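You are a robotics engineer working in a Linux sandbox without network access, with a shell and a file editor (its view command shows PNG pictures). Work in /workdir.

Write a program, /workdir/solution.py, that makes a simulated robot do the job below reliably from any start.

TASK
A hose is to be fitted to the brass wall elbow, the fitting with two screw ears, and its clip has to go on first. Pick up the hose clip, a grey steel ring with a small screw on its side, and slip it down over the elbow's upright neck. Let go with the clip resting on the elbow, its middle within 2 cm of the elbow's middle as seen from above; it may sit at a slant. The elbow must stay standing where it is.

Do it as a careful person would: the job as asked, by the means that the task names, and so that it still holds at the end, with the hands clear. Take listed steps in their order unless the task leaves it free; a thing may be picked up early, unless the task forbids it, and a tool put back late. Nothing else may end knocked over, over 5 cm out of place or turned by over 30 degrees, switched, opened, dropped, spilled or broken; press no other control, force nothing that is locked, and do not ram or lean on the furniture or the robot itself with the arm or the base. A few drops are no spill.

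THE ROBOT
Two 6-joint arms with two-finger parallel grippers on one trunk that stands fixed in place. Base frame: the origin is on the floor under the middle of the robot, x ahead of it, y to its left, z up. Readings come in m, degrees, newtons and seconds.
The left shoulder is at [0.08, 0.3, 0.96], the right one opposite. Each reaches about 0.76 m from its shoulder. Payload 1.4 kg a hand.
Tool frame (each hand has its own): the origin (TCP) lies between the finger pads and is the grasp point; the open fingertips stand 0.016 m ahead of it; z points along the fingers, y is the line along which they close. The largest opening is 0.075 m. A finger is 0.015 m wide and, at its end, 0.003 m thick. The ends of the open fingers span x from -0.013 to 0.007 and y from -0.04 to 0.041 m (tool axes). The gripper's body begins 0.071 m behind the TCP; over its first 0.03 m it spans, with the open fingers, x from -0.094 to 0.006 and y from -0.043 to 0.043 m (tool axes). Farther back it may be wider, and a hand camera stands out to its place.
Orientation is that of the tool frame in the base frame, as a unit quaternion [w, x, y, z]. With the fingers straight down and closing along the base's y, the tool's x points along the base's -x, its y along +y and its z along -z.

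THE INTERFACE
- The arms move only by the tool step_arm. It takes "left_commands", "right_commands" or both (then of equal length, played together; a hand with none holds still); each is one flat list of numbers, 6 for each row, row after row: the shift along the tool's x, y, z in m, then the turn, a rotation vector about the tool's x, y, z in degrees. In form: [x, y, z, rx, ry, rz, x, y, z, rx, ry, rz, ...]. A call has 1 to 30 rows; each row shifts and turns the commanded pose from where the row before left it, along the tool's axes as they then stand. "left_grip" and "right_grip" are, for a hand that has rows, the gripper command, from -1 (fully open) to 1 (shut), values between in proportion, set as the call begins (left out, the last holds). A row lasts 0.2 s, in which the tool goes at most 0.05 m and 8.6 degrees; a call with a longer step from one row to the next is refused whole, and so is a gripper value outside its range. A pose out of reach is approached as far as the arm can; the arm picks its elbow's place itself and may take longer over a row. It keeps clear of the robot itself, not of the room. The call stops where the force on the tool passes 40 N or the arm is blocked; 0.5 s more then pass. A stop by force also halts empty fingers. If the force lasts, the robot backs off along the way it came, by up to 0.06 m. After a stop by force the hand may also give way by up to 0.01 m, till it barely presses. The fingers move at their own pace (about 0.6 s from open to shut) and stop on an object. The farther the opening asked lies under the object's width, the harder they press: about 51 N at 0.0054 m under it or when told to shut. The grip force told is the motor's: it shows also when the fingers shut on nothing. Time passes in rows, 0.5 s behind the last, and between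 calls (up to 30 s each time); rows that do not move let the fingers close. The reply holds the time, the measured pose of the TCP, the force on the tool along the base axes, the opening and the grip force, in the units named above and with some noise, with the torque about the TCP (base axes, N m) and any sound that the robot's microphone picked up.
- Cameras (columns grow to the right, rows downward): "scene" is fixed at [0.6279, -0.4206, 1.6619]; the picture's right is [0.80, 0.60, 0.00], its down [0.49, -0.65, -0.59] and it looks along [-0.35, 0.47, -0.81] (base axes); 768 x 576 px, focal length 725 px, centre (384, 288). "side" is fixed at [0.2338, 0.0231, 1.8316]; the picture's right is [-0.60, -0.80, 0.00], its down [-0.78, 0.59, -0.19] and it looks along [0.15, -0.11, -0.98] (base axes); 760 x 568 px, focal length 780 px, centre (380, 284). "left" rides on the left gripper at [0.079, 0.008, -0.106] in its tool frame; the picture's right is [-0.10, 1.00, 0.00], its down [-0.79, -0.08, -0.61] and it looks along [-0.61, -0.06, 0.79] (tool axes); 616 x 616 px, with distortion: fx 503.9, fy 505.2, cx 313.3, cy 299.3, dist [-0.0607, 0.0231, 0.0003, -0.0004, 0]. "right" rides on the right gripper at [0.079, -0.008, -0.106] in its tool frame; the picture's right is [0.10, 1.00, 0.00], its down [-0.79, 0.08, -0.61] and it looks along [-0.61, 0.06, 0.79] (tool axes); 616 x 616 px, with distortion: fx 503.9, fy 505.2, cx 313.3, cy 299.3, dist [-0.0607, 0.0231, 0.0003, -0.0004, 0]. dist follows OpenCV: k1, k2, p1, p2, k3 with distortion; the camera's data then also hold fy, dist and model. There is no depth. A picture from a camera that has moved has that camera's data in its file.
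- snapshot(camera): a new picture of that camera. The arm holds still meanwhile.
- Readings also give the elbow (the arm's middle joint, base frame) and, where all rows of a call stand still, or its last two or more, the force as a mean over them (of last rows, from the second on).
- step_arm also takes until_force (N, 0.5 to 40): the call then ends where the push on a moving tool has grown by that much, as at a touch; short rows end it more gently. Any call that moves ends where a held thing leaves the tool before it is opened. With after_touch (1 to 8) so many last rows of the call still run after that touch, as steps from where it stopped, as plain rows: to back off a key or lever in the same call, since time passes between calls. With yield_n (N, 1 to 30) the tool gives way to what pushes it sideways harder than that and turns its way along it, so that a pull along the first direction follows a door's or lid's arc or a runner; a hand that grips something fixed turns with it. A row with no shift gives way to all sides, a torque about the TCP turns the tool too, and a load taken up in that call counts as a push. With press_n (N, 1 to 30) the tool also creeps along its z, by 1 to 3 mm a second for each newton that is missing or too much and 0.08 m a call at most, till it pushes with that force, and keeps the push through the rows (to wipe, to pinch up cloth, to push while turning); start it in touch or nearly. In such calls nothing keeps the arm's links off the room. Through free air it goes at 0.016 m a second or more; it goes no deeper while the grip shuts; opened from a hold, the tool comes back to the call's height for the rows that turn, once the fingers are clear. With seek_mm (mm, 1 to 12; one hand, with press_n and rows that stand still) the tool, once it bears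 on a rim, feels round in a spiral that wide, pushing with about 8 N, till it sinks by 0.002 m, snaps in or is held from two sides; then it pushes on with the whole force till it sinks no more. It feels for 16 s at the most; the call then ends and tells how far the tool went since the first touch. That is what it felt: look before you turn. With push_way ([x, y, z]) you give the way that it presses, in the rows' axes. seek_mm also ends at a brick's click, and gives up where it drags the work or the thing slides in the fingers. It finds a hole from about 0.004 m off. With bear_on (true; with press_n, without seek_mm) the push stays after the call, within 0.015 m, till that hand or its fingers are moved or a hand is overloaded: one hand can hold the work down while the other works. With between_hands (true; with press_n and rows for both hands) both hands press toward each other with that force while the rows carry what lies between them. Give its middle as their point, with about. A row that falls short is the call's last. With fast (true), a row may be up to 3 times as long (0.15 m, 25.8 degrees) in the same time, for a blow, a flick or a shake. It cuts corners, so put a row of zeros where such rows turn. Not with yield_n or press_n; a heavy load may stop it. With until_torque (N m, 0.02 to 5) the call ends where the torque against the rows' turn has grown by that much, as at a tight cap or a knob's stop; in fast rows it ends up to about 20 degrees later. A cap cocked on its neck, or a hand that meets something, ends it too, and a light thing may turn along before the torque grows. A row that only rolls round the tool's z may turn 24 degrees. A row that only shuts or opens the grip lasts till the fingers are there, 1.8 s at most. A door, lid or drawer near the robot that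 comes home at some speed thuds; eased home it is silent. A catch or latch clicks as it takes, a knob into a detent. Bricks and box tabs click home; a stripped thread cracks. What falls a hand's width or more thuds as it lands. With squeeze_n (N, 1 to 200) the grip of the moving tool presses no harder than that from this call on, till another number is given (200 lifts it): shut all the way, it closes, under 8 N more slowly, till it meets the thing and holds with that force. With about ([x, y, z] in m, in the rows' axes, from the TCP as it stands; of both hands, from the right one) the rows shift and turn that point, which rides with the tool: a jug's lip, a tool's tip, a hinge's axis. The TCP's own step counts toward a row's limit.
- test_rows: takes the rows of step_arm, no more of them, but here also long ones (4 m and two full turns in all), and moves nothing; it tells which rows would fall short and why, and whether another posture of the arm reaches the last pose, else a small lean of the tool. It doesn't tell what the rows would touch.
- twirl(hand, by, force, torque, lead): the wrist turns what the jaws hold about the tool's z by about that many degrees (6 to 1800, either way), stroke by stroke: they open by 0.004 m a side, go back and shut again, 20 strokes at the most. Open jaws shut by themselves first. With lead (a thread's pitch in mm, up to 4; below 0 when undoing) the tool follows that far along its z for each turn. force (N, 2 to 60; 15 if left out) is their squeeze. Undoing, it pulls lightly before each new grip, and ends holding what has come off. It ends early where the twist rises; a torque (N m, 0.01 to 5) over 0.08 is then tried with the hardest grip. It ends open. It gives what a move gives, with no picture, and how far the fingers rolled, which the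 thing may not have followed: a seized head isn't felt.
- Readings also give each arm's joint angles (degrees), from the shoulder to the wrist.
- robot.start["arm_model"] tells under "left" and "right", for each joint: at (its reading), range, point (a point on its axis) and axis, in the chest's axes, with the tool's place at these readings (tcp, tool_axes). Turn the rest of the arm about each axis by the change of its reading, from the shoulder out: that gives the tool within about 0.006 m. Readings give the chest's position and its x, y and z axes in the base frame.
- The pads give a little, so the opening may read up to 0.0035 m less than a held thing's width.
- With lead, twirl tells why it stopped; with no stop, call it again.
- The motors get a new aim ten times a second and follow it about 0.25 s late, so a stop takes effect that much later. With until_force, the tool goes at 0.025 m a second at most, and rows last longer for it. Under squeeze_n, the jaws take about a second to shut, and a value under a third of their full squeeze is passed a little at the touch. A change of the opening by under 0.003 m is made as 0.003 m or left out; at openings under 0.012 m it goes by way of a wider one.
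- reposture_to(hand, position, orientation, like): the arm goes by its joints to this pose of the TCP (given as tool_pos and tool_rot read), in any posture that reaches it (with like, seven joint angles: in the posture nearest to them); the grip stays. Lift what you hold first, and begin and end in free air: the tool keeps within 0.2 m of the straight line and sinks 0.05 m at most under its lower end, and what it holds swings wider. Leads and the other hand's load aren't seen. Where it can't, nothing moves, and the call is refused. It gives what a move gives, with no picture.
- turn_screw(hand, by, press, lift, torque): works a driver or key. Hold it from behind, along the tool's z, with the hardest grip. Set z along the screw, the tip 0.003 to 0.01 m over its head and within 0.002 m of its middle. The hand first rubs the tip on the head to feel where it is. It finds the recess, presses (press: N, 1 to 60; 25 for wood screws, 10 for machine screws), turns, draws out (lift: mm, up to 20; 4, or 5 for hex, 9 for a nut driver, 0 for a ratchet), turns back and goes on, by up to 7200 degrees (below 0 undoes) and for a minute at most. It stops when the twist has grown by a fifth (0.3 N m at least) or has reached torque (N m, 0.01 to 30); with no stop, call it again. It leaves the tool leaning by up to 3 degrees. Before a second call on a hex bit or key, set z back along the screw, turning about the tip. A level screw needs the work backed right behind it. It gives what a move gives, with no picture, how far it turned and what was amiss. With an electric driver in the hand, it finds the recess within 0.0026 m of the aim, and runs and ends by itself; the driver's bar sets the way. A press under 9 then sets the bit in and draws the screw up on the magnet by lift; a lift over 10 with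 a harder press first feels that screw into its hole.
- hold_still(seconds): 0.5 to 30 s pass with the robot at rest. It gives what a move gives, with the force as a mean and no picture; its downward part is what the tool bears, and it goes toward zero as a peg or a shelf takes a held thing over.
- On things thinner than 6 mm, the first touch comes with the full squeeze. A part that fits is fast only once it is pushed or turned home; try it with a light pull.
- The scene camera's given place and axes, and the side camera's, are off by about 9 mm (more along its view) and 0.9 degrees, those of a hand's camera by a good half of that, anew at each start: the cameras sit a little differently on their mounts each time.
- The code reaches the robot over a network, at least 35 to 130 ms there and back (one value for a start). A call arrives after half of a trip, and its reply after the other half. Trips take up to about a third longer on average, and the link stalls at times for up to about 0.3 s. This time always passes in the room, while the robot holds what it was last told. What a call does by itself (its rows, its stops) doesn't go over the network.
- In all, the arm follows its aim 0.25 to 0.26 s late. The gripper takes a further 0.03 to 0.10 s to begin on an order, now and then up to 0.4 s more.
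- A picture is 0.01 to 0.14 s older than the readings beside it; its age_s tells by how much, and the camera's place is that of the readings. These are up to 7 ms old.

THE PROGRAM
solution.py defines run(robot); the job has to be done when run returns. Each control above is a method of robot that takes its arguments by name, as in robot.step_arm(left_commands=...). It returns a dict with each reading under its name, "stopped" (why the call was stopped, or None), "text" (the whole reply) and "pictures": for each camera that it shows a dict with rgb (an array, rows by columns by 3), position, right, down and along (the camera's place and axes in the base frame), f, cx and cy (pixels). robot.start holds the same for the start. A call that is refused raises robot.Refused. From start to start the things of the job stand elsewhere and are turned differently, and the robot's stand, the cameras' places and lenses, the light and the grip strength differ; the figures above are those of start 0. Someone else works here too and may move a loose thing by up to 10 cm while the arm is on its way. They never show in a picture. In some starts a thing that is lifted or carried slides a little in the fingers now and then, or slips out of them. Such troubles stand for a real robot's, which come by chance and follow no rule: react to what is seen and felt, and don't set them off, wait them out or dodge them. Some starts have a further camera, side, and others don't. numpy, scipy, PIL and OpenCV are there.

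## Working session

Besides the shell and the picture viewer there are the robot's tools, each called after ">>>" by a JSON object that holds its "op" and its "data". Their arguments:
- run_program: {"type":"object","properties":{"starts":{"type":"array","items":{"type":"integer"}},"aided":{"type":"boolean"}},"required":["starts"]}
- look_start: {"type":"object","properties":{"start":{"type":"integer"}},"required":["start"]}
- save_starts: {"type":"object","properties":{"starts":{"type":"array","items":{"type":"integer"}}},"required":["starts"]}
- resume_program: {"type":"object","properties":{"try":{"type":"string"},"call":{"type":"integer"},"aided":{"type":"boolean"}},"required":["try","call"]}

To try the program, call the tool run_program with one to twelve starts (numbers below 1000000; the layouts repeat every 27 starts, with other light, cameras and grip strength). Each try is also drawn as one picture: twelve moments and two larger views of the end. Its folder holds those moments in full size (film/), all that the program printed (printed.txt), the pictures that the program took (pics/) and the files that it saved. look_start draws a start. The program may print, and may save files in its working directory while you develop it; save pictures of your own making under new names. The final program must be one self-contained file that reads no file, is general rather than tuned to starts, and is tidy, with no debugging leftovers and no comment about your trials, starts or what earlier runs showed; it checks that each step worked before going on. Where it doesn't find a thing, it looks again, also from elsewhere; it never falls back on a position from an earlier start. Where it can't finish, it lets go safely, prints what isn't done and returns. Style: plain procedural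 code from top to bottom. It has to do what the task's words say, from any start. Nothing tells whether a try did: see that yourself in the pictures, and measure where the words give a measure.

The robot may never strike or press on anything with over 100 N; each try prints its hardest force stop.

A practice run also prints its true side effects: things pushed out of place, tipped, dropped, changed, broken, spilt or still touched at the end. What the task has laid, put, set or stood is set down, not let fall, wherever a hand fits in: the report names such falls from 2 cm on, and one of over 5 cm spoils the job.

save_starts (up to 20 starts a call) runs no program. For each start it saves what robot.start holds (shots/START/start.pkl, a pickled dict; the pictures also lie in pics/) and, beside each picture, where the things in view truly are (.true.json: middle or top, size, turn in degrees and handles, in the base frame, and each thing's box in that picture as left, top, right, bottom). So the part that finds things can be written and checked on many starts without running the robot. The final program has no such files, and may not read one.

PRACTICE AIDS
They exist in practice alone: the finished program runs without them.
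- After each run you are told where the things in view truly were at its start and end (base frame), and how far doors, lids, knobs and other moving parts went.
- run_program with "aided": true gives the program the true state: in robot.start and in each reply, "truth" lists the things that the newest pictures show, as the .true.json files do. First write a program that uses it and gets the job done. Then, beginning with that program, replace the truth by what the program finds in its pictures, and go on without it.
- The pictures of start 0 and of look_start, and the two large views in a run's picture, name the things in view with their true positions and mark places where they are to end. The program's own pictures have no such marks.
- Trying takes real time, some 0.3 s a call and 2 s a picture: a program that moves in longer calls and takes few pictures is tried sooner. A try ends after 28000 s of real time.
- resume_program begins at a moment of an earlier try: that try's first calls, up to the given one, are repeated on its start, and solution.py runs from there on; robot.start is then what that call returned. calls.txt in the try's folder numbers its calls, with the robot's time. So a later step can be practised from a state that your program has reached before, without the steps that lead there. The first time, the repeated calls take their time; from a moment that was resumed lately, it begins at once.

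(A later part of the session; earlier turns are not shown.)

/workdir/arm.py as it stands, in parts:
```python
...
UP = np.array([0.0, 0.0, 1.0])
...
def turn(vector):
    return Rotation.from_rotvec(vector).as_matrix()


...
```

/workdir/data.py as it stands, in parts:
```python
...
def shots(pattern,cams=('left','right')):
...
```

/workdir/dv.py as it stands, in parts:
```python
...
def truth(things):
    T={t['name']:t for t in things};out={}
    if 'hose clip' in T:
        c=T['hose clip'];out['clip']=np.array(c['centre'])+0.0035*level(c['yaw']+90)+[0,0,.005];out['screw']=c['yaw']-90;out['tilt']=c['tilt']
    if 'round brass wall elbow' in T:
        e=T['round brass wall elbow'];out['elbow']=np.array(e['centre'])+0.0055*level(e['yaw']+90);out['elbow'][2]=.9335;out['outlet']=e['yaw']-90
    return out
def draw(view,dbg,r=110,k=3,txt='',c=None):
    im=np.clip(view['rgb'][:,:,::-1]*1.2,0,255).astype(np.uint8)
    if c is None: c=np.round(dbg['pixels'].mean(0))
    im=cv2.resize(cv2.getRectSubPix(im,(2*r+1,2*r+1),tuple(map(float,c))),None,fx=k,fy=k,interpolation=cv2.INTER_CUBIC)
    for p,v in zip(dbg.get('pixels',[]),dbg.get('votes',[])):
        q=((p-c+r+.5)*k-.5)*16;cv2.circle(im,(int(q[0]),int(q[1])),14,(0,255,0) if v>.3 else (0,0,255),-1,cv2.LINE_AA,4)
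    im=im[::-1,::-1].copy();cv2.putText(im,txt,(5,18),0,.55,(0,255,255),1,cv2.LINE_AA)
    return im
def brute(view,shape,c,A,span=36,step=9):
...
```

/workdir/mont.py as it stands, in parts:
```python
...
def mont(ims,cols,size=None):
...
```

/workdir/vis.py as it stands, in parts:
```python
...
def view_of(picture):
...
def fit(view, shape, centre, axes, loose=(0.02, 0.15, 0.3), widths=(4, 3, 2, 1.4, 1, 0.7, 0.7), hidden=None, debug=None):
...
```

>>> {"op": "run_program", "data": {"starts": [123,127,128,130,133,135], "aided": true}}

```text
start 123: the program ran to its end; ended at 44 s after 35 calls; force stops 0; side effects: none; picture: runs/008_start123/film.png
truly, at the start (base frame, m): hose clip middle [0.573, -0.066, 0.906], turned -130.0 degrees; round brass wall elbow middle [0.498, 0.077, 0.917], turned 46.0 degrees; left door of the right cupboard middle [0.429, -0.201, 0.505], turned to 0.0 degrees (shut 0.0, open 108.0); right door of the left cupboard middle [0.429, 0.201, 0.505], turned to 0.0 degrees (shut 0.0, open 108.0); tee bin middle [0.735, 0.425, 0.926], turned -90.0 degrees; copper coupling middle [0.725, -0.144, 0.909], turned -90.0 degrees; copper coupling middle [0.701, -0.088, 0.909], turned -67.0 degrees
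truly, at the end (base frame, m): hose clip middle [0.573, -0.066, 0.906], turned -130.0 degrees; round brass wall elbow middle [0.498, 0.077, 0.917], turned 46.0 degrees; scale power key middle [0.735, -0.43, 0.947], slid to -0.0 (shut 0.0, open 0.002); copper coupling middle [0.725, -0.144, 0.909], turned -90.0 degrees; tee bin middle [0.735, 0.425, 0.926], turned -90.0 degrees; copper coupling middle [0.701, -0.088, 0.909], turned -67.0 degrees; copper coupling middle [0.723, -0.12, 0.909], turned 178.0 degrees; tare key middle [0.735, -0.475, 0.947], slid to -0.0 (shut 0.0, open 0.002); copper coupling middle [0.689, -0.053, 0.909], turned -113.0 degrees
truly, parts that move: left door of the right cupboard turns from 0 (shut) to 108 (open) degrees: 0 at the start, 0 to 0 on the way, 0 at the end; right door of the left cupboard turns from 0 (shut) to 108 (open) degrees: 0 at the start, 0 to 0 on the way, 0 at the end; scale power key slides from 0 (shut) to 2 (open) mm: -0 at the start, -0 to -0 on the way, -0 at the end; tare key slides from 0 (shut) to 2 (open) mm: -0 at the start, -0 to -0 on the way, -0 at the end

start 127: the program ran to its end; ended at 49 s after 49 calls; force stops 0; side effects: hose clip was dragged, not carried; picture: runs/008_start127/film.png
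truly, at the start (base frame, m): hose clip middle [0.511, -0.243, 0.906], turned -179.0 degrees; round brass wall elbow middle [0.48, -0.076, 0.917], turned -154.0 degrees; left door of the right cupboard middle [0.429, -0.251, 0.505], turned to 0.0 degrees (shut 0.0, open 108.0); right door of the left cupboard middle [0.429, 0.151, 0.505], turned to 0.0 degrees (shut 0.0, open 108.0); copper coupling middle [0.701, -0.138, 0.909], turned -67.0 degrees; copper coupling middle [0.689, -0.103, 0.909], turned -113.0 degrees; copper coupling middle [0.725, -0.194, 0.909], turned -90.0 degrees; copper coupling middle [0.723, -0.17, 0.909], turned 178.0 degrees; tee bin middle [0.735, 0.375, 0.926], turned -90.0 degrees; copper coupling middle [0.707, -0.109, 0.909], turned -111.0 degrees; copper coupling middle [0.724, -0.147, 0.909], turned -90.0 degrees
truly, at the end (base frame, m): hose clip middle [0.451, -0.283, 0.906], turned -132.0 degrees; round brass wall elbow middle [0.48, -0.076, 0.917], turned -154.0 degrees; copper coupling middle [0.701, -0.138, 0.909], turned -67.0 degrees; copper coupling middle [0.725, -0.194, 0.909], turned -90.0 degrees; copper coupling middle [0.689, -0.103, 0.909], turned -113.0 degrees; copper coupling middle [0.723, -0.17, 0.909], turned 178.0 degrees; right door of the left cupboard middle [0.429, 0.151, 0.505], turned to 0.0 degrees (shut 0.0, open 108.0); copper coupling middle [0.724, -0.147, 0.909], turned -90.0 degrees; copper coupling middle [0.707, -0.109, 0.909], turned -111.0 degrees; copper coupling middle [0.747, -0.197, 0.909], turned -71.0 degrees; tee bin middle [0.735, 0.375, 0.926], turned -90.0 degrees; copper coupling middle [0.76, -0.244, 0.909], turned -93.0 degrees; copper coupling middle [0.725, -0.116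, 0.909], turned -112.0 degrees; copper coupling middle [0.71, -0.08, 0.909], turned -109.0 degrees
truly, parts that move: left door of the right cupboard turns from 0 (shut) to 108 (open) degrees: 0 at the start, 0 to 0 on the way, 0 at the end; right door of the left cupboard turns from 0 (shut) to 108 (open) degrees: 0 at the start, 0 to 0 on the way, 0 at the end; scale power key slides from 0 (shut) to 2 (open) mm: -0 at the start, -0 to -0 on the way, -0 at the end

start 128: the program ran to its end; ended at 49 s after 49 calls; force stops 0; side effects: hose clip was dragged, not carried; picture: runs/008_start128/film.png
truly, at the start (base frame, m): hose clip middle [0.433, -0.13, 0.906], turned -5.0 degrees; round brass wall elbow middle [0.536, -0.196, 0.917], turned -160.0 degrees; left door of the right cupboard middle [0.429, -0.201, 0.505], turned to 0.0 degrees (shut 0.0, open 108.0); right door of the left cupboard middle [0.429, 0.201, 0.505], turned to 0.0 degrees (shut 0.0, open 108.0); tee bin middle [0.735, 0.425, 0.926], turned -90.0 degrees; short copper tube middle [0.516, -0.695, 0.912], turned -92.0 degrees; copper coupling middle [0.725, -0.144, 0.909], turned -90.0 degrees; copper coupling middle [0.701, -0.088, 0.909], turned -67.0 degrees
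truly, at the end (base frame, m): hose clip middle [0.46, -0.204, 0.906], turned 7.0 degrees; round brass wall elbow middle [0.536, -0.196, 0.917], turned -160.0 degrees; right door of the left cupboard middle [0.429, 0.201, 0.505], turned to 0.0 degrees (shut 0.0, open 108.0); scale power key middle [0.735, -0.43, 0.947], slid to -0.0 (shut 0.0, open 0.002); copper coupling middle [0.725, -0.144, 0.909], turned -90.0 degrees; copper coupling middle [0.701, -0.088, 0.909], turned -67.0 degrees; copper coupling middle [0.723, -0.12, 0.909], turned 178.0 degrees; tee bin middle [0.735, 0.425, 0.926], turned -90.0 degrees; copper coupling middle [0.689, -0.053, 0.909], turned -113.0 degrees; short copper tube middle [0.516, -0.695, 0.912], turned -92.0 degrees
truly, parts that move: left door of the right cupboard turns from 0 (shut) to 108 (open) degrees: 0 at the start, 0 to 0 on the way, 0 at the end; right door of the left cupboard turns from 0 (shut) to 108 (open) degrees: 0 at the start, 0 to 0 on the way, 0 at the end; scale power key slides from 0 (shut) to 2 (open) mm: -0 at the start, -0 to -0 on the way, -0 at the end

start 130: the program ran to its end; ended at 51 s after 49 calls; force stops 0; side effects: hose clip was dragged, not carried; picture: runs/008_start130/film.png
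truly, at the start (base frame, m): hose clip middle [0.461, -0.11, 0.906], turned 27.0 degrees; round brass wall elbow middle [0.392, -0.073, 0.917], turned 79.0 degrees; copper coupling middle [0.651, -0.138, 0.909], turned -67.0 degrees; copper coupling middle [0.675, -0.194, 0.909], turned -90.0 degrees; tee bin middle [0.685, 0.375, 0.926], turned -90.0 degrees; copper coupling middle [0.639, -0.103, 0.909], turned -113.0 degrees; copper coupling middle [0.673, -0.17, 0.909], turned 178.0 degrees; left door of the right cupboard middle [0.379, -0.251, 0.505], turned to 0.0 degrees (shut 0.0, open 108.0); copper coupling middle [0.674, -0.147, 0.909], turned -90.0 degrees; copper coupling middle [0.657, -0.109, 0.909], turned -111.0 degrees; copper coupling middle [0.697, -0.197, 0.909], turned -71.0 degrees; copper coupling middle [0.71, -0.244, 0.909], turned -93.0 degrees; copper coupling middle [0.675, -0.116, 0.909], turned -112.0 degrees; right door of the left cupboard middle [0.379, 0.151, 0.505], turned to 0.0 degrees (shut 0.0, open 108.0); copper coupling middle [0.66, -0.08, 0.909], turned -109.0 degrees; copper slip coupling middle [0.719, -0.217, 0.909], turned -163.0 degrees
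truly, at the end (base frame, m): hose clip middle [0.551, -0.12, 0.906], turned 51.0 degrees; round brass wall elbow middle [0.392, -0.073, 0.917], turned 79.0 degrees; tee bin middle [0.685, 0.375, 0.926], turned -90.0 degrees; copper coupling middle [0.651, -0.138, 0.909], turned -67.0 degrees; copper coupling middle [0.675, -0.194, 0.909], turned -90.0 degrees; copper coupling middle [0.639, -0.103, 0.909], turned -113.0 degrees; copper coupling middle [0.673, -0.17, 0.909], turned 178.0 degrees; copper coupling middle [0.674, -0.147, 0.909], turned -90.0 degrees; copper coupling middle [0.657, -0.109, 0.909], turned -111.0 degrees; copper coupling middle [0.697, -0.197, 0.909], turned -71.0 degrees; copper coupling middle [0.71, -0.244, 0.909], turned -93.0 degrees; scale power key middle [0.685, -0.48, 0.947], slid to -0.0 (shut 0.0, open 0.002); right door of the left cupboard middle [0.379, 0.151, 0.505], turned to 0.0 degrees (shut 0.0, open 108.0); copper coupling middle [0.675, -0.116, 0.909], turned -112.0 degrees; copper coupling middle [0.66, -0.08, 0.909], turned -109.0 degrees; copper slip coupling middle [0.719, -0.217, 0.909], turned -163.0 degrees
truly, parts that move: left door of the right cupboard turns from 0 (shut) to 108 (open) degrees: 0 at the start, 0 to 0 on the way, 0 at the end; right door of the left cupboard turns from 0 (shut) to 108 (open) degrees: 0 at the start, 0 to 0 on the way, 0 at the end; scale power key slides from 0 (shut) to 2 (open) mm: -0 at the start, -0 to -0 on the way, -0 at the end

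start 133: the program ran to its end; ended at 52 s after 49 calls; force stops 0; side effects: hose clip was dragged, not carried; picture: runs/008_start133/film.png
truly, at the start (base frame, m): hose clip middle [0.449, 0.055, 0.906], turned -64.0 degrees; round brass wall elbow middle [0.447, 0.127, 0.917], turned 79.0 degrees; short copper tube middle [0.466, -0.645, 0.912], turned -92.0 degrees; right door of the left cupboard middle [0.379, 0.251, 0.505], turned to 0.0 degrees (shut 0.0, open 108.0); tube tray middle [0.48, -0.66, 0.911], turned -90.0 degrees; long copper tube middle [0.494, -0.666, 0.912], turned -89.0 degrees; left door of the right cupboard middle [0.379, -0.151, 0.505], turned to 0.0 degrees (shut 0.0, open 108.0); tee bin middle [0.685, 0.475, 0.926], turned -90.0 degrees; copper coupling middle [0.675, -0.094, 0.909], turned -90.0 degrees; long copper tube middle [0.522, -0.66, 0.912], turned -90.0 degrees; copper coupling middle [0.673, -0.07, 0.909], turned 178.0 degrees; copper coupling middle [0.651, -0.038, 0.909], turned -67.0 degrees; copper coupling middle [0.71, -0.144, 0.909], turned -93.0 degrees; copper coupling middle [0.697, -0.097, 0.909], turned -71.0 degrees; copper slip coupling middle [0.668, 0.047, 0.909], turned -110.0 degrees; copper coupling middle [0.685, 0.071, 0.909], turned -176.0 degrees
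truly, at the end (base frame, m): hose clip middle [0.47, 0.007, 0.906], turned -61.0 degrees; round brass wall elbow middle [0.447, 0.127, 0.917], turned 79.0 degrees; short copper tube middle [0.466, -0.645, 0.912], turned -92.0 degrees; tube tray middle [0.48, -0.66, 0.911], turned -90.0 degrees; tee bin middle [0.685, 0.475, 0.926], turned -90.0 degrees; long copper tube middle [0.494, -0.666, 0.912], turned -89.0 degrees; left door of the right cupboard middle [0.379, -0.151, 0.505], turned to 0.0 degrees (shut 0.0, open 108.0); copper coupling middle [0.675, -0.094, 0.909], turned -90.0 degrees; long copper tube middle [0.522, -0.66, 0.912], turned -90.0 degrees; copper coupling middle [0.673, -0.07, 0.909], turned 178.0 degrees; copper coupling middle [0.651, -0.038, 0.909], turned -67.0 degrees; copper coupling middle [0.71, -0.144, 0.909], turned -93.0 degrees; copper coupling middle [0.685, 0.071, 0.909], turned -176.0 degrees; copper slip coupling middle [0.668, 0.047, 0.909], turned -110.0 degrees; copper coupling middle [0.697, -0.097, 0.909], turned -71.0 degrees; short copper elbow middle [0.762, 0.282, 0.909], turned 16.0 degrees
truly, parts that move: right door of the left cupboard turns from 0 (shut) to 108 (open) degrees: 0 at the start, 0 to 0 on the way, 0 at the end; left door of the right cupboard turns from 0 (shut) to 108 (open) degrees: 0 at the start, 0 to 0 on the way, 0 at the end

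start 135: the program ran to its end; ended at 48 s after 47 calls; force stops 0; side effects: none; picture: runs/008_start135/film.png
truly, at the start (base frame, m): hose clip middle [0.489, -0.164, 0.906], turned -37.0 degrees; round brass wall elbow middle [0.446, 0.045, 0.917], turned 90.0 degrees; left door of the right cupboard middle [0.429, -0.201, 0.505], turned to 0.0 degrees (shut 0.0, open 108.0); right door of the left cupboard middle [0.429, 0.201, 0.505], turned to 0.0 degrees (shut 0.0, open 108.0); copper coupling middle [0.725, -0.144, 0.909], turned -90.0 degrees; tee bin middle [0.735, 0.425, 0.926], turned -90.0 degrees; copper coupling middle [0.701, -0.088, 0.909], turned -67.0 degrees
truly, at the end (base frame, m): hose clip middle [0.489, -0.164, 0.906], turned -37.0 degrees; round brass wall elbow middle [0.446, 0.045, 0.917], turned 90.0 degrees; scale power key middle [0.735, -0.43, 0.947], slid to -0.0 (shut 0.0, open 0.002); copper coupling middle [0.725, -0.144, 0.909], turned -90.0 degrees; tee bin middle [0.735, 0.425, 0.926], turned -90.0 degrees; copper coupling middle [0.701, -0.088, 0.909], turned -67.0 degrees; copper coupling middle [0.723, -0.12, 0.909], turned 178.0 degrees; copper coupling middle [0.689, -0.053, 0.909], turned -113.0 degrees
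truly, parts that move: left door of the right cupboard turns from 0 (shut) to 108 (open) degrees: 0 at the start, 0 to 0 on the way, 0 at the end; right door of the left cupboard turns from 0 (shut) to 108 (open) degrees: 0 at the start, 0 to 0 on the way, 0 at the end; scale power key slides from 0 (shut) to 2 (open) mm: -0 at the start, -0 to -0 on the way, -0 at the end
```

```bash
cd /workdir && ls && cat arm.py && cat vis.py
```

```text
arm.py
common.py
data.py
devlog.py
dv.py
exp.py
exp2.py
kin.py
mont.py
pics
plot.py
runs
shots
solution.py
start0
summ.py
t1.py
v
vis.py
import numpy as np
from scipy.spatial.transform import Rotation

UP = np.array([0.0, 0.0, 1.0])
JOINTS = [0, 1, 3, 4, 5, 6]
TIP = np.array([0.006, 0.0, 0.016])
COUNTER = 0.90


def turn(vector):
    return Rotation.from_rotvec(vector).as_matrix()


def turn_between(start, end):
    return Rotation.from_matrix(end @ start.T).as_rotvec()


def level(angle):
    return np.array([np.cos(np.radians(angle)), np.sin(np.radians(angle)), 0.0])


def bearing(vector):
    return np.degrees(np.arctan2(vector[1], vector[0]))


def wrapped(angle):
    return (angle + 180) % 360 - 180


def hand_axes(heading, lean):
    c, s = np.cos(np.radians(lean)), np.sin(np.radians(lean))
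    x, z = -c * level(heading) - s * UP, s * level(heading) - c * UP
    return np.column_stack([x, np.cross(z, x), z])


def new_arm(robot, hand):
    model = robot.start["arm_model"][hand]
    chest, axes = np.array(robot.start["chest position"]), np.array(robot.start["chest axes"]).T
    arm = {"hand": hand, "reply": robot.start,
           "rest": np.array(model["at"])[JOINTS], "range": np.array(model["range"])[JOINTS],
           "points": chest + np.array(model["point"])[JOINTS] @ axes.T,
           "spindles": np.array(model["axis"])[JOINTS] @ axes.T,
           "tcp": chest + axes @ model["tcp"],
           "tool": Rotation.from_matrix(axes @ np.array(model["tool_axes"]).T).as_matrix()}
    arm["aim"] = read_pose(arm)
    return arm


def read_pose(arm):
    w, x, y, z = arm["reply"][arm["hand"] + "_tool_rot"]
    return np.array(arm["reply"][arm["hand"] + "_tool_pos"]), Rotation.from_quat([x, y, z, w]).as_matrix()


def forward(arm, joints):
    axes, shift, points, spindles = np.eye(3), np.zeros(3), [], []
    turns = turn(arm["spindles"] * np.radians(joints - arm["rest"])[:, None])
    for point, spindle, own in zip(arm["points"], arm["spindles"], turns):
        points.append(axes @ point + shift)
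        spindles.append(axes @ spindle)
        shift, axes = shift + axes @ (point - own @ point), axes @ own
    tcp = axes @ arm["tcp"] + shift
    return tcp, axes @ arm["tool"], np.vstack([np.cross(spindles, tcp - points).T, np.transpose(spindles)])


def joints_for(arm, tcp, axes, bend=30):
    low, high = arm["range"].T + [[4], [-4]]
    low[2] = bend
    joints, weight = arm["rest"].copy(), np.repeat([1, 0.2], 3)
    for _ in range(25):
        at, at_axes, jacobian = forward(arm, joints)
        error = weight * np.r_[tcp - at, turn_between(at_axes, axes)]
        if np.linalg.norm(error) < 5e-5:
            return joints
        jacobian = weight[:, None] * jacobian
        step = np.degrees(np.linalg.solve(jacobian.T @ jacobian + 1e-5 * np.eye(6), jacobian.T @ error))
        joints = np.clip(joints + step * min(1, 20 / np.abs(step).max()), low, high)
    return None


def send(robot, arm, tcp, axes, pace=0.025, **options):
    at, at_axes = arm["aim"]
    spin = at_axes.T @ turn_between(at_axes, axes)
    count = int(min(30, max(np.linalg.norm(tcp - at) / pace, np.degrees(np.linalg.norm(spin)) / 5) + 1))
    rows = [np.r_[(at_axes @ turn(spin * k / count)).T @ (tcp - at), np.degrees(spin)] / count for k in range(count)]
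    arm["reply"] = robot.step_arm(**{arm["hand"] + "_commands": np.ravel(rows).tolist()}, **options)
    arm["aim"] = read_pose(arm) if arm["reply"]["stopped"] else (tcp, axes)
import cv2
import numpy as np
from arm import *

D = dict(r_out=.021, r_in=.020, band=.0095,
         flange=.015, bore=.0103, flange_h=.007, neck=.0123, neck_low=.028, out_r=.0095, out_z=.0205, out_len=.026,
         ear_x=.021, ear_r=.006, ear_w=.009, ear_top=.030, height=.0335, face=.0146, bevel=.0004)


def view_of(picture):
    rgb = picture["rgb"].astype(np.float32)
    middle = rgb[rgb.mean(2) > np.percentile(rgb.mean(2), 55)]
    rgb = cv2.GaussianBlur(rgb * (128 / np.median(middle, axis=0)), (0, 0), 0.6)
    axes = Rotation.from_matrix(np.array([picture["right"], picture["down"], picture["along"]])).as_matrix()
    return {"eye": np.array(picture["position"]), "axes": axes, "rgb": rgb,
            "focal": np.array([picture["f"], picture.get("fy", picture["f"])]),
            "centre": np.array([picture["cx"], picture["cy"]]) - 0.5, "dist": picture.get("dist", np.zeros(5)),
            "grey": rgb.mean(2), "brass": rgb @ np.float32([-0.6, 2.0, -1.4])}


def project(view, points):
    seen = (points - view["eye"]) @ view["axes"].T
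    depth = np.maximum(seen[..., 2], 1e-3)
    x, y = np.clip(seen[..., 0] / depth, -2, 2), np.clip(seen[..., 1] / depth, -2, 2)
    k1, k2, p1, p2, k3 = view["dist"]
    rr = x * x + y * y
    radial = 1 + rr * (k1 + rr * (k2 + rr * k3))
    bent = [x * radial + 2 * p1 * x * y + p2 * (rr + 2 * x * x), y * radial + 2 * p2 * x * y + p1 * (rr + 2 * y * y)]
    return np.stack(bent, -1) * view["focal"] + view["centre"]


def ray(view, pixel):
    flat = cv2.undistortPoints(np.reshape((pixel - view["centre"]) / view["focal"], (1, 1, 2)), np.eye(3), view["dist"])
    return np.append(flat, 1) @ view["axes"]


def sample(image, pixels):
    pixels = pixels.astype(np.float32)
    return cv2.remap(image, pixels[..., 0], pixels[..., 1], cv2.INTER_CUBIC, borderMode=cv2.BORDER_REPLICATE)


def circle(radius, z, x=0.0, count=48):
    angle = np.arange(count) * 2 * np.pi / count
    return np.column_stack([x + radius * np.cos(angle), radius * np.sin(angle), np.full(count, z)])


def hull(see, points):
    return points[cv2.convexHull(see(points).astype(np.float32), clockwise=True, returnPoints=False)[:, 0]]


def within(outline, pixels, margin=0.0):
    """How far pixels lie inside a convex outline."""
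    sides = np.roll(outline, -1, 0) - outline
    inward = sides[:, ::-1] * [1, -1] / (np.linalg.norm(sides, axis=1)[:, None] + 1e-9)
    return (pixels @ inward.T - (outline * inward).sum(1)).min(1) > margin


def trace(see, loop, kind, spacing=0.0012):
    """Rows of: point on the loop, inward normal in the picture, kind."""
    loop = np.vstack([loop, loop[:1]])
    pixels = see(loop)
    run = np.r_[0, np.cumsum(np.linalg.norm(np.diff(loop, axis=0), axis=1))]
    at = np.arange(spacing / 2, run[-1], spacing)
    points = np.column_stack([np.interp(at, run, c) for c in loop.T])
    side = np.diff(pixels, axis=0)[np.searchsorted(run, at) - 1]
    inward = side[:, ::-1] * [1, -1] / (np.linalg.norm(side, axis=1)[:, None] + 1e-9)
    return np.column_stack([points, inward, np.full(len(at), kind)])


ANY, LIGHTER, DARKER, BRASS = 0, 1, -1, 2


def clip_edges(see):
    rim, mouth = circle(D["r_out"], 0), circle(D["r_in"], 0)
    wall = trace(see, hull(see, np.vstack([rim, circle(D["r_out"], -D["band"])])), ANY)
    floor = trace(see, circle(D["r_in"], -D["band"]), ANY)
    return np.vstack([trace(see, rim, LIGHTER), trace(see, mouth, DARKER), wall[wall[:, 2] < -0.001],
                      floor[within(see(mouth), see(floor[:, :3]), 1)]])


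def elbow_parts():
    flange = [circle(D["face"], 0), circle(D["flange"], -D["bevel"]), circle(D["flange"], -D["flange_h"])]
    neck = [circle(D["neck"], -0.003), circle(D["neck"], -D["neck_low"])]
    outlet = [circle(D["out_r"], x)[:, ::-1] - [0, 0, D["out_z"]] for x in (0, D["out_len"])]
    ears = [circle(r, z, y)[:, [1, 0, 2]] for z in (-D["ear_top"], -D["height"])
            for r, y in ((D["ear_r"], D["ear_x"]), (D["ear_r"], -D["ear_x"]), (D["ear_w"], 0))]
    return [np.vstack(part) for part in (flange, neck, outlet, ears)]


def elbow_edges(see):
    hulls = [hull(see, part) for part in elbow_parts()]
    face = trace(see, circle(D["face"], 0), LIGHTER)
    edges = [trace(see, circle(D["bore"], 0), DARKER), face[within(see(hulls[0]), see(face[:, :3]), 2)]]
    for own in hulls:
        edge = trace(see, own, BRASS)
        for other in hulls:
            if other is not own:
                edge = edge[~within(see(other), see(edge[:, :3]), -1)]
        edges.append(edge)
    return np.vstack(edges)


def edge_strength(view, pixels, edges, reach):
    """Slope of the picture across each edge, at half-pixel steps."""
    steps = np.arange(-reach - 0.5, reach + 0.51, 0.5)
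    inward, kind = edges[:, 3:5], edges[:, 5:6]
    line = pixels[:, None] + steps[:, None] * inward[:, None]
    along = inward[:, None, ::-1] * [1, -1]
    profile = np.zeros(line.shape[:2])
    for name, rows in (("grey", kind[:, 0] != BRASS), ("brass", kind[:, 0] == BRASS)):
        if rows.any():
            profile[rows] = sum(sample(view[name], line[rows] + k * along[rows]) for k in (-1, 0, 1)) / 3
    slope = profile[:, 2:] - profile[:, :-2]
    return steps[1:-1], np.where(kind == ANY, np.abs(slope), np.maximum(slope * np.sign(kind), 0))


def fit(view, shape, centre, axes, loose=(0.02, 0.15, 0.3), widths=(4, 3, 2, 1.4, 1, 0.7, 0.7), hidden=None, debug=None):
    start, start_axes = centre, axes
    prior = 1 / np.array([loose[0]] * 3 + [loose[1]] * 2 + [loose[2]]) ** 2
    for width in widths:
        edges = shape(lambda points: project(view, centre + points @ axes.T))
        total = len(edges)
        pixels = project(view, centre + edges[:, :3] @ axes.T)
        keep = ((pixels > 2) & (pixels < np.array(view["grey"].shape[::-1]) - 3)).all(1)
        if hidden is not None:
            keep &= sample(hidden, pixels[None])[0] < 0.5
        if keep.sum() < 0.3 * total:
            return None
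        edges, pixels = edges[keep], pixels[keep]
        steps, slope = edge_strength(view, pixels, edges, np.ceil(2.5 * width))
        before, here, after = slope[:, :-2], slope[:, 1:-1], slope[:, 2:]
        peak = (here > before) & (here >= after)
        offsets = steps[1:-1] + np.where(peak, 0.25 * (after - before) / np.maximum(2 * here - before - after, 1e-6), 0)
        strength = peak * here ** 2 / (here ** 2 + 6.0 ** 2)
        arms = edges[:, :3] @ axes.T
        moves = [np.tile(unit, (len(arms), 1)) for unit in np.eye(3)] + [np.cross(unit, arms) for unit in axes.T]
        jacobian = np.column_stack([((project(view, centre + arms + 1e-5 * move) - pixels) * edges[:, 3:5]).sum(1) / 1e-5
                                    for move in moves])
        drift = np.r_[centre - start, axes.T @ turn_between(start_axes, axes)]
        change = np.zeros(6)
        for _ in range(5):
            votes = strength * np.exp(-0.5 * ((offsets - (jacobian @ change)[:, None]) / width) ** 2)
            weight = votes.sum(1) / (votes.sum(1) + 0.3) / width ** 2
            target = (votes * offsets).sum(1) / (votes.sum(1) + 1e-9)
            change = np.linalg.solve(jacobian.T * weight @ jacobian + np.diag(prior), jacobian.T @ (weight * target) - prior * drift)
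        centre, axes = centre + change[:3], axes @ turn(change[3:])
    if debug is not None:
        debug.update(edges=edges, pixels=project(view, centre + edges[:, :3] @ axes.T), votes=votes.max(1), res=target - jacobian @ change, J=jacobian, w=weight)
    return {"centre": centre, "axes": axes, "score": votes.max(1).mean(), "share": keep.sum() / total}


def rim_map(view, z, tilt, pivot, xs, ys):
    grid = np.stack(np.broadcast_arrays(xs[None], ys[:, None], z), -1)
    return pivot + (grid - pivot) @ tilt.T
```

```bash
cd /workdir && cat exp.py exp2.py devlog.py data.py dv.py t1.py mont.py
```

```text
def note(tag, **kw):
    DEVLOG.append(("note", dict(kw, tag=tag), None))

def truth(r):
    T={t['name']:t for t in r['truth']}
    out={}
    if 'hose clip' in T:
        c=T['hose clip'];out['clip']=np.array(c['centre'])+0.0035*level(c['yaw']+90);out['screw']=c['yaw']-90
    if 'round brass wall elbow' in T:
        e=T['round brass wall elbow'];out['elbow']=np.array(e['centre'])+0.005*level(e['yaw']+90)
    return out

def tip_at(point, heading, lean, back, up):
    axes=hand_axes(heading,lean)
    return np.r_[point[:2],COUNTER+up]-back*level(heading)-axes@TIP,axes

def plan(arms,T):
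    opts=[]
    for arm in arms:
        for lean in range(24,46,3):
            for off in range(-50,51,5):
                hd=bearing(T['clip']-arm['points'][0])+off
                a=abs(wrapped(2*(T['screw']-hd)))/2
                far=np.linalg.norm((T['clip']-arm['points'][0])[:2])
                opts.append((lean+.15*abs(off)+(max(0,a-35)*1.5 if a<82 else 10)+far*10,len(opts),arm,hd,lean))
    for need in (1,0):
      for cost,_,arm,hd,lean in sorted(opts):
        if joints_for(arm,*tip_at(T['clip'],hd,lean,0,.012)) is None: continue
        if need and joints_for(arm,*tip_at(T['elbow'],bearing(T['elbow']-arm['points'][0]),lean+4,0,.048)) is None: continue
        return arm,hd,lean,need,cost

def go(robot,arm,tcp,axes,pace=.025,limit=1):
    at,A=read_pose(arm)
    d=tcp-at;d[2]=max(d[2],-limit)
    send(robot,arm,arm['aim'][0]+d,turn(turn_between(A,axes))@arm['aim'][1],pace)
    note('go',goal=at+d,axes=axes,aim=arm['aim'],hand=arm['hand'])

def _run(robot):
    arms=[new_arm(robot,h) for h in ('left','right')]
    T=truth(robot.start)
    arm,hd,lean,need,cost=plan(arms,T)
    print(arm['hand'],round(hd),lean,need,round(cost))
    def snap(tag,cam=None):
        note(tag,hand=arm['hand'],heading=hd,lean=lean);s=robot.snapshot(camera=cam or arm['hand']);T.update(truth(s))
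    p,A=read_pose(arm);go(robot,arm,p+[0,0,.13],A)
    c=T['clip'].copy()
    go(robot,arm,*tip_at(c,hd,lean,.10,.12));snap('far')
    go(robot,arm,*tip_at(c,hd,lean,.05,.075));snap('look1')
    go(robot,arm,*tip_at(c,hd,lean,.02,.04),.01);snap('look2');snap('scene','scene')
    if np.linalg.norm(T['clip']-c)>.01: return
    for k in range(3): go(robot,arm,*tip_at(c,hd,lean,.002,.018),.004,.01)
    snap('look3')
    if np.linalg.norm(T['clip']-c)>.01: return
    for k in range(6): go(robot,arm,*tip_at(c,hd,lean,.002,.002),.004,.004)
    snap('down')
    send(robot,arm,*arm['aim'],**{arm['hand']+'_grip':1,'squeeze_n':25})
    arm['reply']=robot.hold_still(seconds=1);snap('shut')
    p,A=read_pose(arm);go(robot,arm,p+[0,0,.07]-.04*level(hd),A,.015);snap('lifted')
    if not need: return
    e=T['elbow'].copy();hd=bearing(e-arm['points'][0]);lean+=4
    go(robot,arm,*tip_at(e,hd,lean,.05,.085));snap('elbow1')
    go(robot,arm,*tip_at(e,hd,lean,.02,.065),.01);snap('elbow2')
    if np.linalg.norm(T['elbow']-e)>.01: return
    for k in range(4): go(robot,arm,*tip_at(e,hd,lean,.002,.046),.004,.006)
    snap('elbow3')
def note(tag, **kw):
    DEVLOG.append(("note", dict(kw, tag=tag), None))

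def truth(r):
    T={t['name']:t for t in r['truth']}
    out={}
    if 'hose clip' in T:
        c=T['hose clip'];out['clip']=np.array(c['centre'])+0.0035*level(c['yaw']+90);out['screw']=c['yaw']-90
    if 'round brass wall elbow' in T:
        e=T['round brass wall elbow'];out['elbow']=np.array(e['centre'])+0.005*level(e['yaw']+90)
    return out

def tip_at(point, heading, lean, back, up):
    axes=hand_axes(heading,lean)
    return np.r_[point[:2],COUNTER+up]-back*level(heading)-axes@TIP,axes

def plan(arms,T):
    opts=[]
    for arm in arms:
        for lean in range(24,46,3):
            for off in range(-50,51,5):
                hd=bearing(T['clip']-arm['points'][0])+off
                a=abs(wrapped(2*(T['screw']-hd)))/2
                far=np.linalg.norm((T['clip']-arm['points'][0])[:2])
                opts.append((lean+.15*abs(off)+(max(0,a-35)*1.5 if a<82 else 10)+far*10,len(opts),arm,hd,lean))
    for need in (1,0):
      for cost,_,arm,hd,lean in sorted(opts):
        if joints_for(arm,*tip_at(T['clip'],hd,lean,0,.012)) is None: continue
        if need and joints_for(arm,*tip_at(T['elbow'],bearing(T['elbow']-arm['points'][0]),lean+4,0,.048)) is None: continue
        return arm,hd,lean,need,cost

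def go(robot,arm,tcp,axes,pace=.025,limit=1):
    at,A=read_pose(arm)
    d=tcp-at;d[2]=max(d[2],-limit)
    send(robot,arm,arm['aim'][0]+d,turn(turn_between(A,axes))@arm['aim'][1],pace)
    note('go',goal=at+d,axes=axes,aim=arm['aim'],hand=arm['hand'])


def _run(robot):
    arms=[new_arm(robot,h) for h in ('left','right')]
    T=truth(robot.start)
    for what in ('elbow','clip'):
        arm=min(arms,key=lambda a:np.linalg.norm(T[what]-a['points'][0]))
        p,A=read_pose(arm);go(robot,arm,np.r_[p[:2],1.02],A)
        for off,lean,back,up in ((0,25,.05,.11),(0,25,0.0,.09),(0,25,0,.07),(0,25,0,.05),(-35,30,.02,.06),(-35,40,.02,.055),(0,40,.01,.05),(0,40,.03,.07),(35,40,.02,.06),(35,25,.02,.06),(35,10,.03,.08)):
            hd=bearing(T[what]-arm['points'][0])+off
            goal=tip_at(T[what],hd,lean,back,up)
            if joints_for(arm,*goal) is None: continue
            go(robot,arm,*goal,.012)
            note(what,hand=arm['hand'],heading=hd,lean=lean);T.update(truth(robot.snapshot(camera=arm['hand'])))
        p,A=read_pose(arm);go(robot,arm,np.r_[p[:2],1.02],A)
        go(robot,arm,np.array([.33,arm['points'][0][1],1.02]),hand_axes(0,0))
    robot.snapshot(camera=arm['hand'])


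def run(robot):
    import pickle, traceback
    log = [("start", {}, robot.start)]
    class Spy:
        start = robot.start
        Refused = robot.Refused
        def __getattr__(self, name):
            def call(**kw):
                r = getattr(robot, name)(**kw)
                log.append((name, kw, r))
                return r
            return call
    global DEVLOG
    DEVLOG = log
    try:
        _run(Spy())
    finally:
        pickle.dump(log, open("log.pkl", "wb"))
import pickle,glob,numpy as np
def shots(pattern,cams=('left','right')):
    for d in sorted(glob.glob(pattern)):
        try: L=pickle.load(open(d+'/log.pkl','rb'))
        except Exception: continue
        last=None;nt={}
        for name,kw,r in L:
            if name=='note': nt=kw
            elif name=='snapshot':
                if kw['camera'] in cams: yield dict(run=d.split('/')[-1],tag=nt.get('tag'),note=nt,cam=kw['camera'],pic=r['pictures'][kw['camera']],truth=r.get('truth'),reply=last,start=L[0][2])
            elif r is not None and 'left_tool_pos' in r: last=r
from vis import *
from data import *
from mont import mont
def truth(things):
    T={t['name']:t for t in things};out={}
    if 'hose clip' in T:
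        c=T['hose clip'];out['clip']=np.array(c['centre'])+0.0035*level(c['yaw']+90)+[0,0,.005];out['screw']=c['yaw']-90;out['tilt']=c['tilt']
    if 'round brass wall elbow' in T:
        e=T['round brass wall elbow'];out['elbow']=np.array(e['centre'])+0.0055*level(e['yaw']+90);out['elbow'][2]=.9335;out['outlet']=e['yaw']-90
    return out
def draw(view,dbg,r=110,k=3,txt='',c=None):
    im=np.clip(view['rgb'][:,:,::-1]*1.2,0,255).astype(np.uint8)
    if c is None: c=np.round(dbg['pixels'].mean(0))
    im=cv2.resize(cv2.getRectSubPix(im,(2*r+1,2*r+1),tuple(map(float,c))),None,fx=k,fy=k,interpolation=cv2.INTER_CUBIC)
    for p,v in zip(dbg.get('pixels',[]),dbg.get('votes',[])):
        q=((p-c+r+.5)*k-.5)*16;cv2.circle(im,(int(q[0]),int(q[1])),14,(0,255,0) if v>.3 else (0,0,255),-1,cv2.LINE_AA,4)
    im=im[::-1,::-1].copy();cv2.putText(im,txt,(5,18),0,.55,(0,255,255),1,cv2.LINE_AA)
    return im
def brute(view,shape,c,A,span=36,step=9):
    best=None
    d=np.linalg.norm(c-view['eye'])/504
    for i in np.arange(-span,span+1,step):
        for j in np.arange(-span,span+1,step):
            f=fit(view,shape,c+d*(i*view['axes'][0]+j*view['axes'][1]),A,widths=(5,3,2))
            if f and (best is None or f['score']>best['score']): best=f
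    return best
from dv import *
import time
S=[s for s in shots('runs/007_start1*') if s['run'][-3:] in ('109','111','118')]
ims=[]
for s in S:
    if s['tag'] not in ('look2','elbow1'): continue
    v=view_of(s['pic']);T=truth(s['truth'])
    sh,c,A=(clip_edges,T['clip'],np.eye(3)) if s['tag']=='look2' else (elbow_edges,T['elbow'],turn(UP*np.radians(T['outlet'])))
    f=brute(v,sh,c,A);dbg={};t=time.time()
    f=fit(v,sh,f['centre'],f['axes'],debug=dbg)
    print(s['run'],s['tag'],np.round((f['centre']-c)*1e3,1),np.round(np.degrees(f['axes'][:2,2]),1),round(f['score'],2),round(time.time()-t,3))
    ims.append(draw(v,dbg,r=80,k=4))
cv2.imwrite('v/m1.jpg',mont(ims[0::2]+ims[1::2],3))
import sys,cv2,numpy as np
def mont(ims,cols,size=None):
    if size: ims=[cv2.resize(i,size,interpolation=cv2.INTER_AREA if size[0]<i.shape[1] else cv2.INTER_CUBIC) for i in ims]
    h=max(i.shape[0] for i in ims);w=max(i.shape[1] for i in ims)
    rows=(len(ims)+cols-1)//cols
    out=np.zeros((rows*h,cols*w,3),np.uint8)
    for k,i in enumerate(ims):
        out[k//cols*h:k//cols*h+i.shape[0],k%cols*w:k%cols*w+i.shape[1]]=i
    return out
```

```bash
cd /workdir && cat > t2.py <<'E'
from dv import *
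S=[s for s in shots('runs/008_start*')]
print(len(S))
ims=[]
for s in S:
    if s['tag']!='elbow' or s['run'][-3:] not in ('123','127'): continue
    v=view_of(s['pic']);T=truth(s['truth'])
    if 'elbow' not in T: continue
    sh,c,A=(elbow_edges,T['elbow'],turn(UP*np.radians(T['outlet'])))
    f=brute(v,sh,c,A);dbg={}
    f=fit(v,sh,f['centre'],f['axes'],debug=dbg)
    print(s['run'],s['tag'],np.round((f['centre']-c)*1e3,1),np.round(np.degrees(f['axes'][:2,2]),1),round(f['score'],2))
    ims.append(draw(v,dbg,r=100,k=2))
cv2.imwrite('v/m1.jpg',mont(ims[:20],5))
E
OMP_NUM_THREADS=1 python t2.py
```

```text
124
008_start123 elbow [ 8.3 -3.5  1.5] [-4.7  0.6] 0.39
008_start123 elbow [8.4 0.9 4.2] [-4.8 -1.6] 0.4
008_start123 elbow [6.7 0.3 4. ] [-4.7 -1.2] 0.42
008_start123 elbow [ 5.3 -0.8  4. ] [-3.9 -0.2] 0.41
008_start123 elbow [ 9.1 -3.1  4.1] [-5.7  0.7] 0.49
008_start123 elbow [10.2 -5.3  4.2] [-6.   0.1] 0.45
008_start123 elbow [ 7.6 -2.7  4.1] [-3.8 -1.2] 0.45
008_start123 elbow [ 7.3 -2.   5.5] [-3.8 -0.9] 0.41
008_start123 elbow [ 0.6 -0.4  4.2] [-4.1 -3.5] 0.33
008_start123 elbow [0.9 0.8 4.1] [-4.4 -3. ] 0.34
008_start127 elbow [-1.   2.3 -0.9] [-1.4 -7.8] 0.31
008_start127 elbow [-1.6  4.2  0.6] [-2.2 -7.8] 0.37
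008_start127 elbow [ 0.9  4.3 -0.3] [-1.5 -7.9] 0.29
008_start127 elbow [1.3 3.2 0.5] [-0.7 -7.9] 0.28
008_start127 elbow [-1.3  0.7  4.4] [-2.4 -4.8] 0.3
008_start127 elbow [-1.8  1.4  3.7] [-1.7 -2.5] 0.32
008_start127 elbow [-4.1 -0.4  3. ] [ 1.8 -5.9] 0.27
008_start127 elbow [ 1.8  2.9 -0.9] [-0.7 -5.6] 0.29
008_start127 elbow [-6.5 -2.1  3.6] [ 5.4 -5.3] 0.33
008_start127 elbow [-5.8  2.4  2.7] [ 1.6 -5.7] 0.33
```

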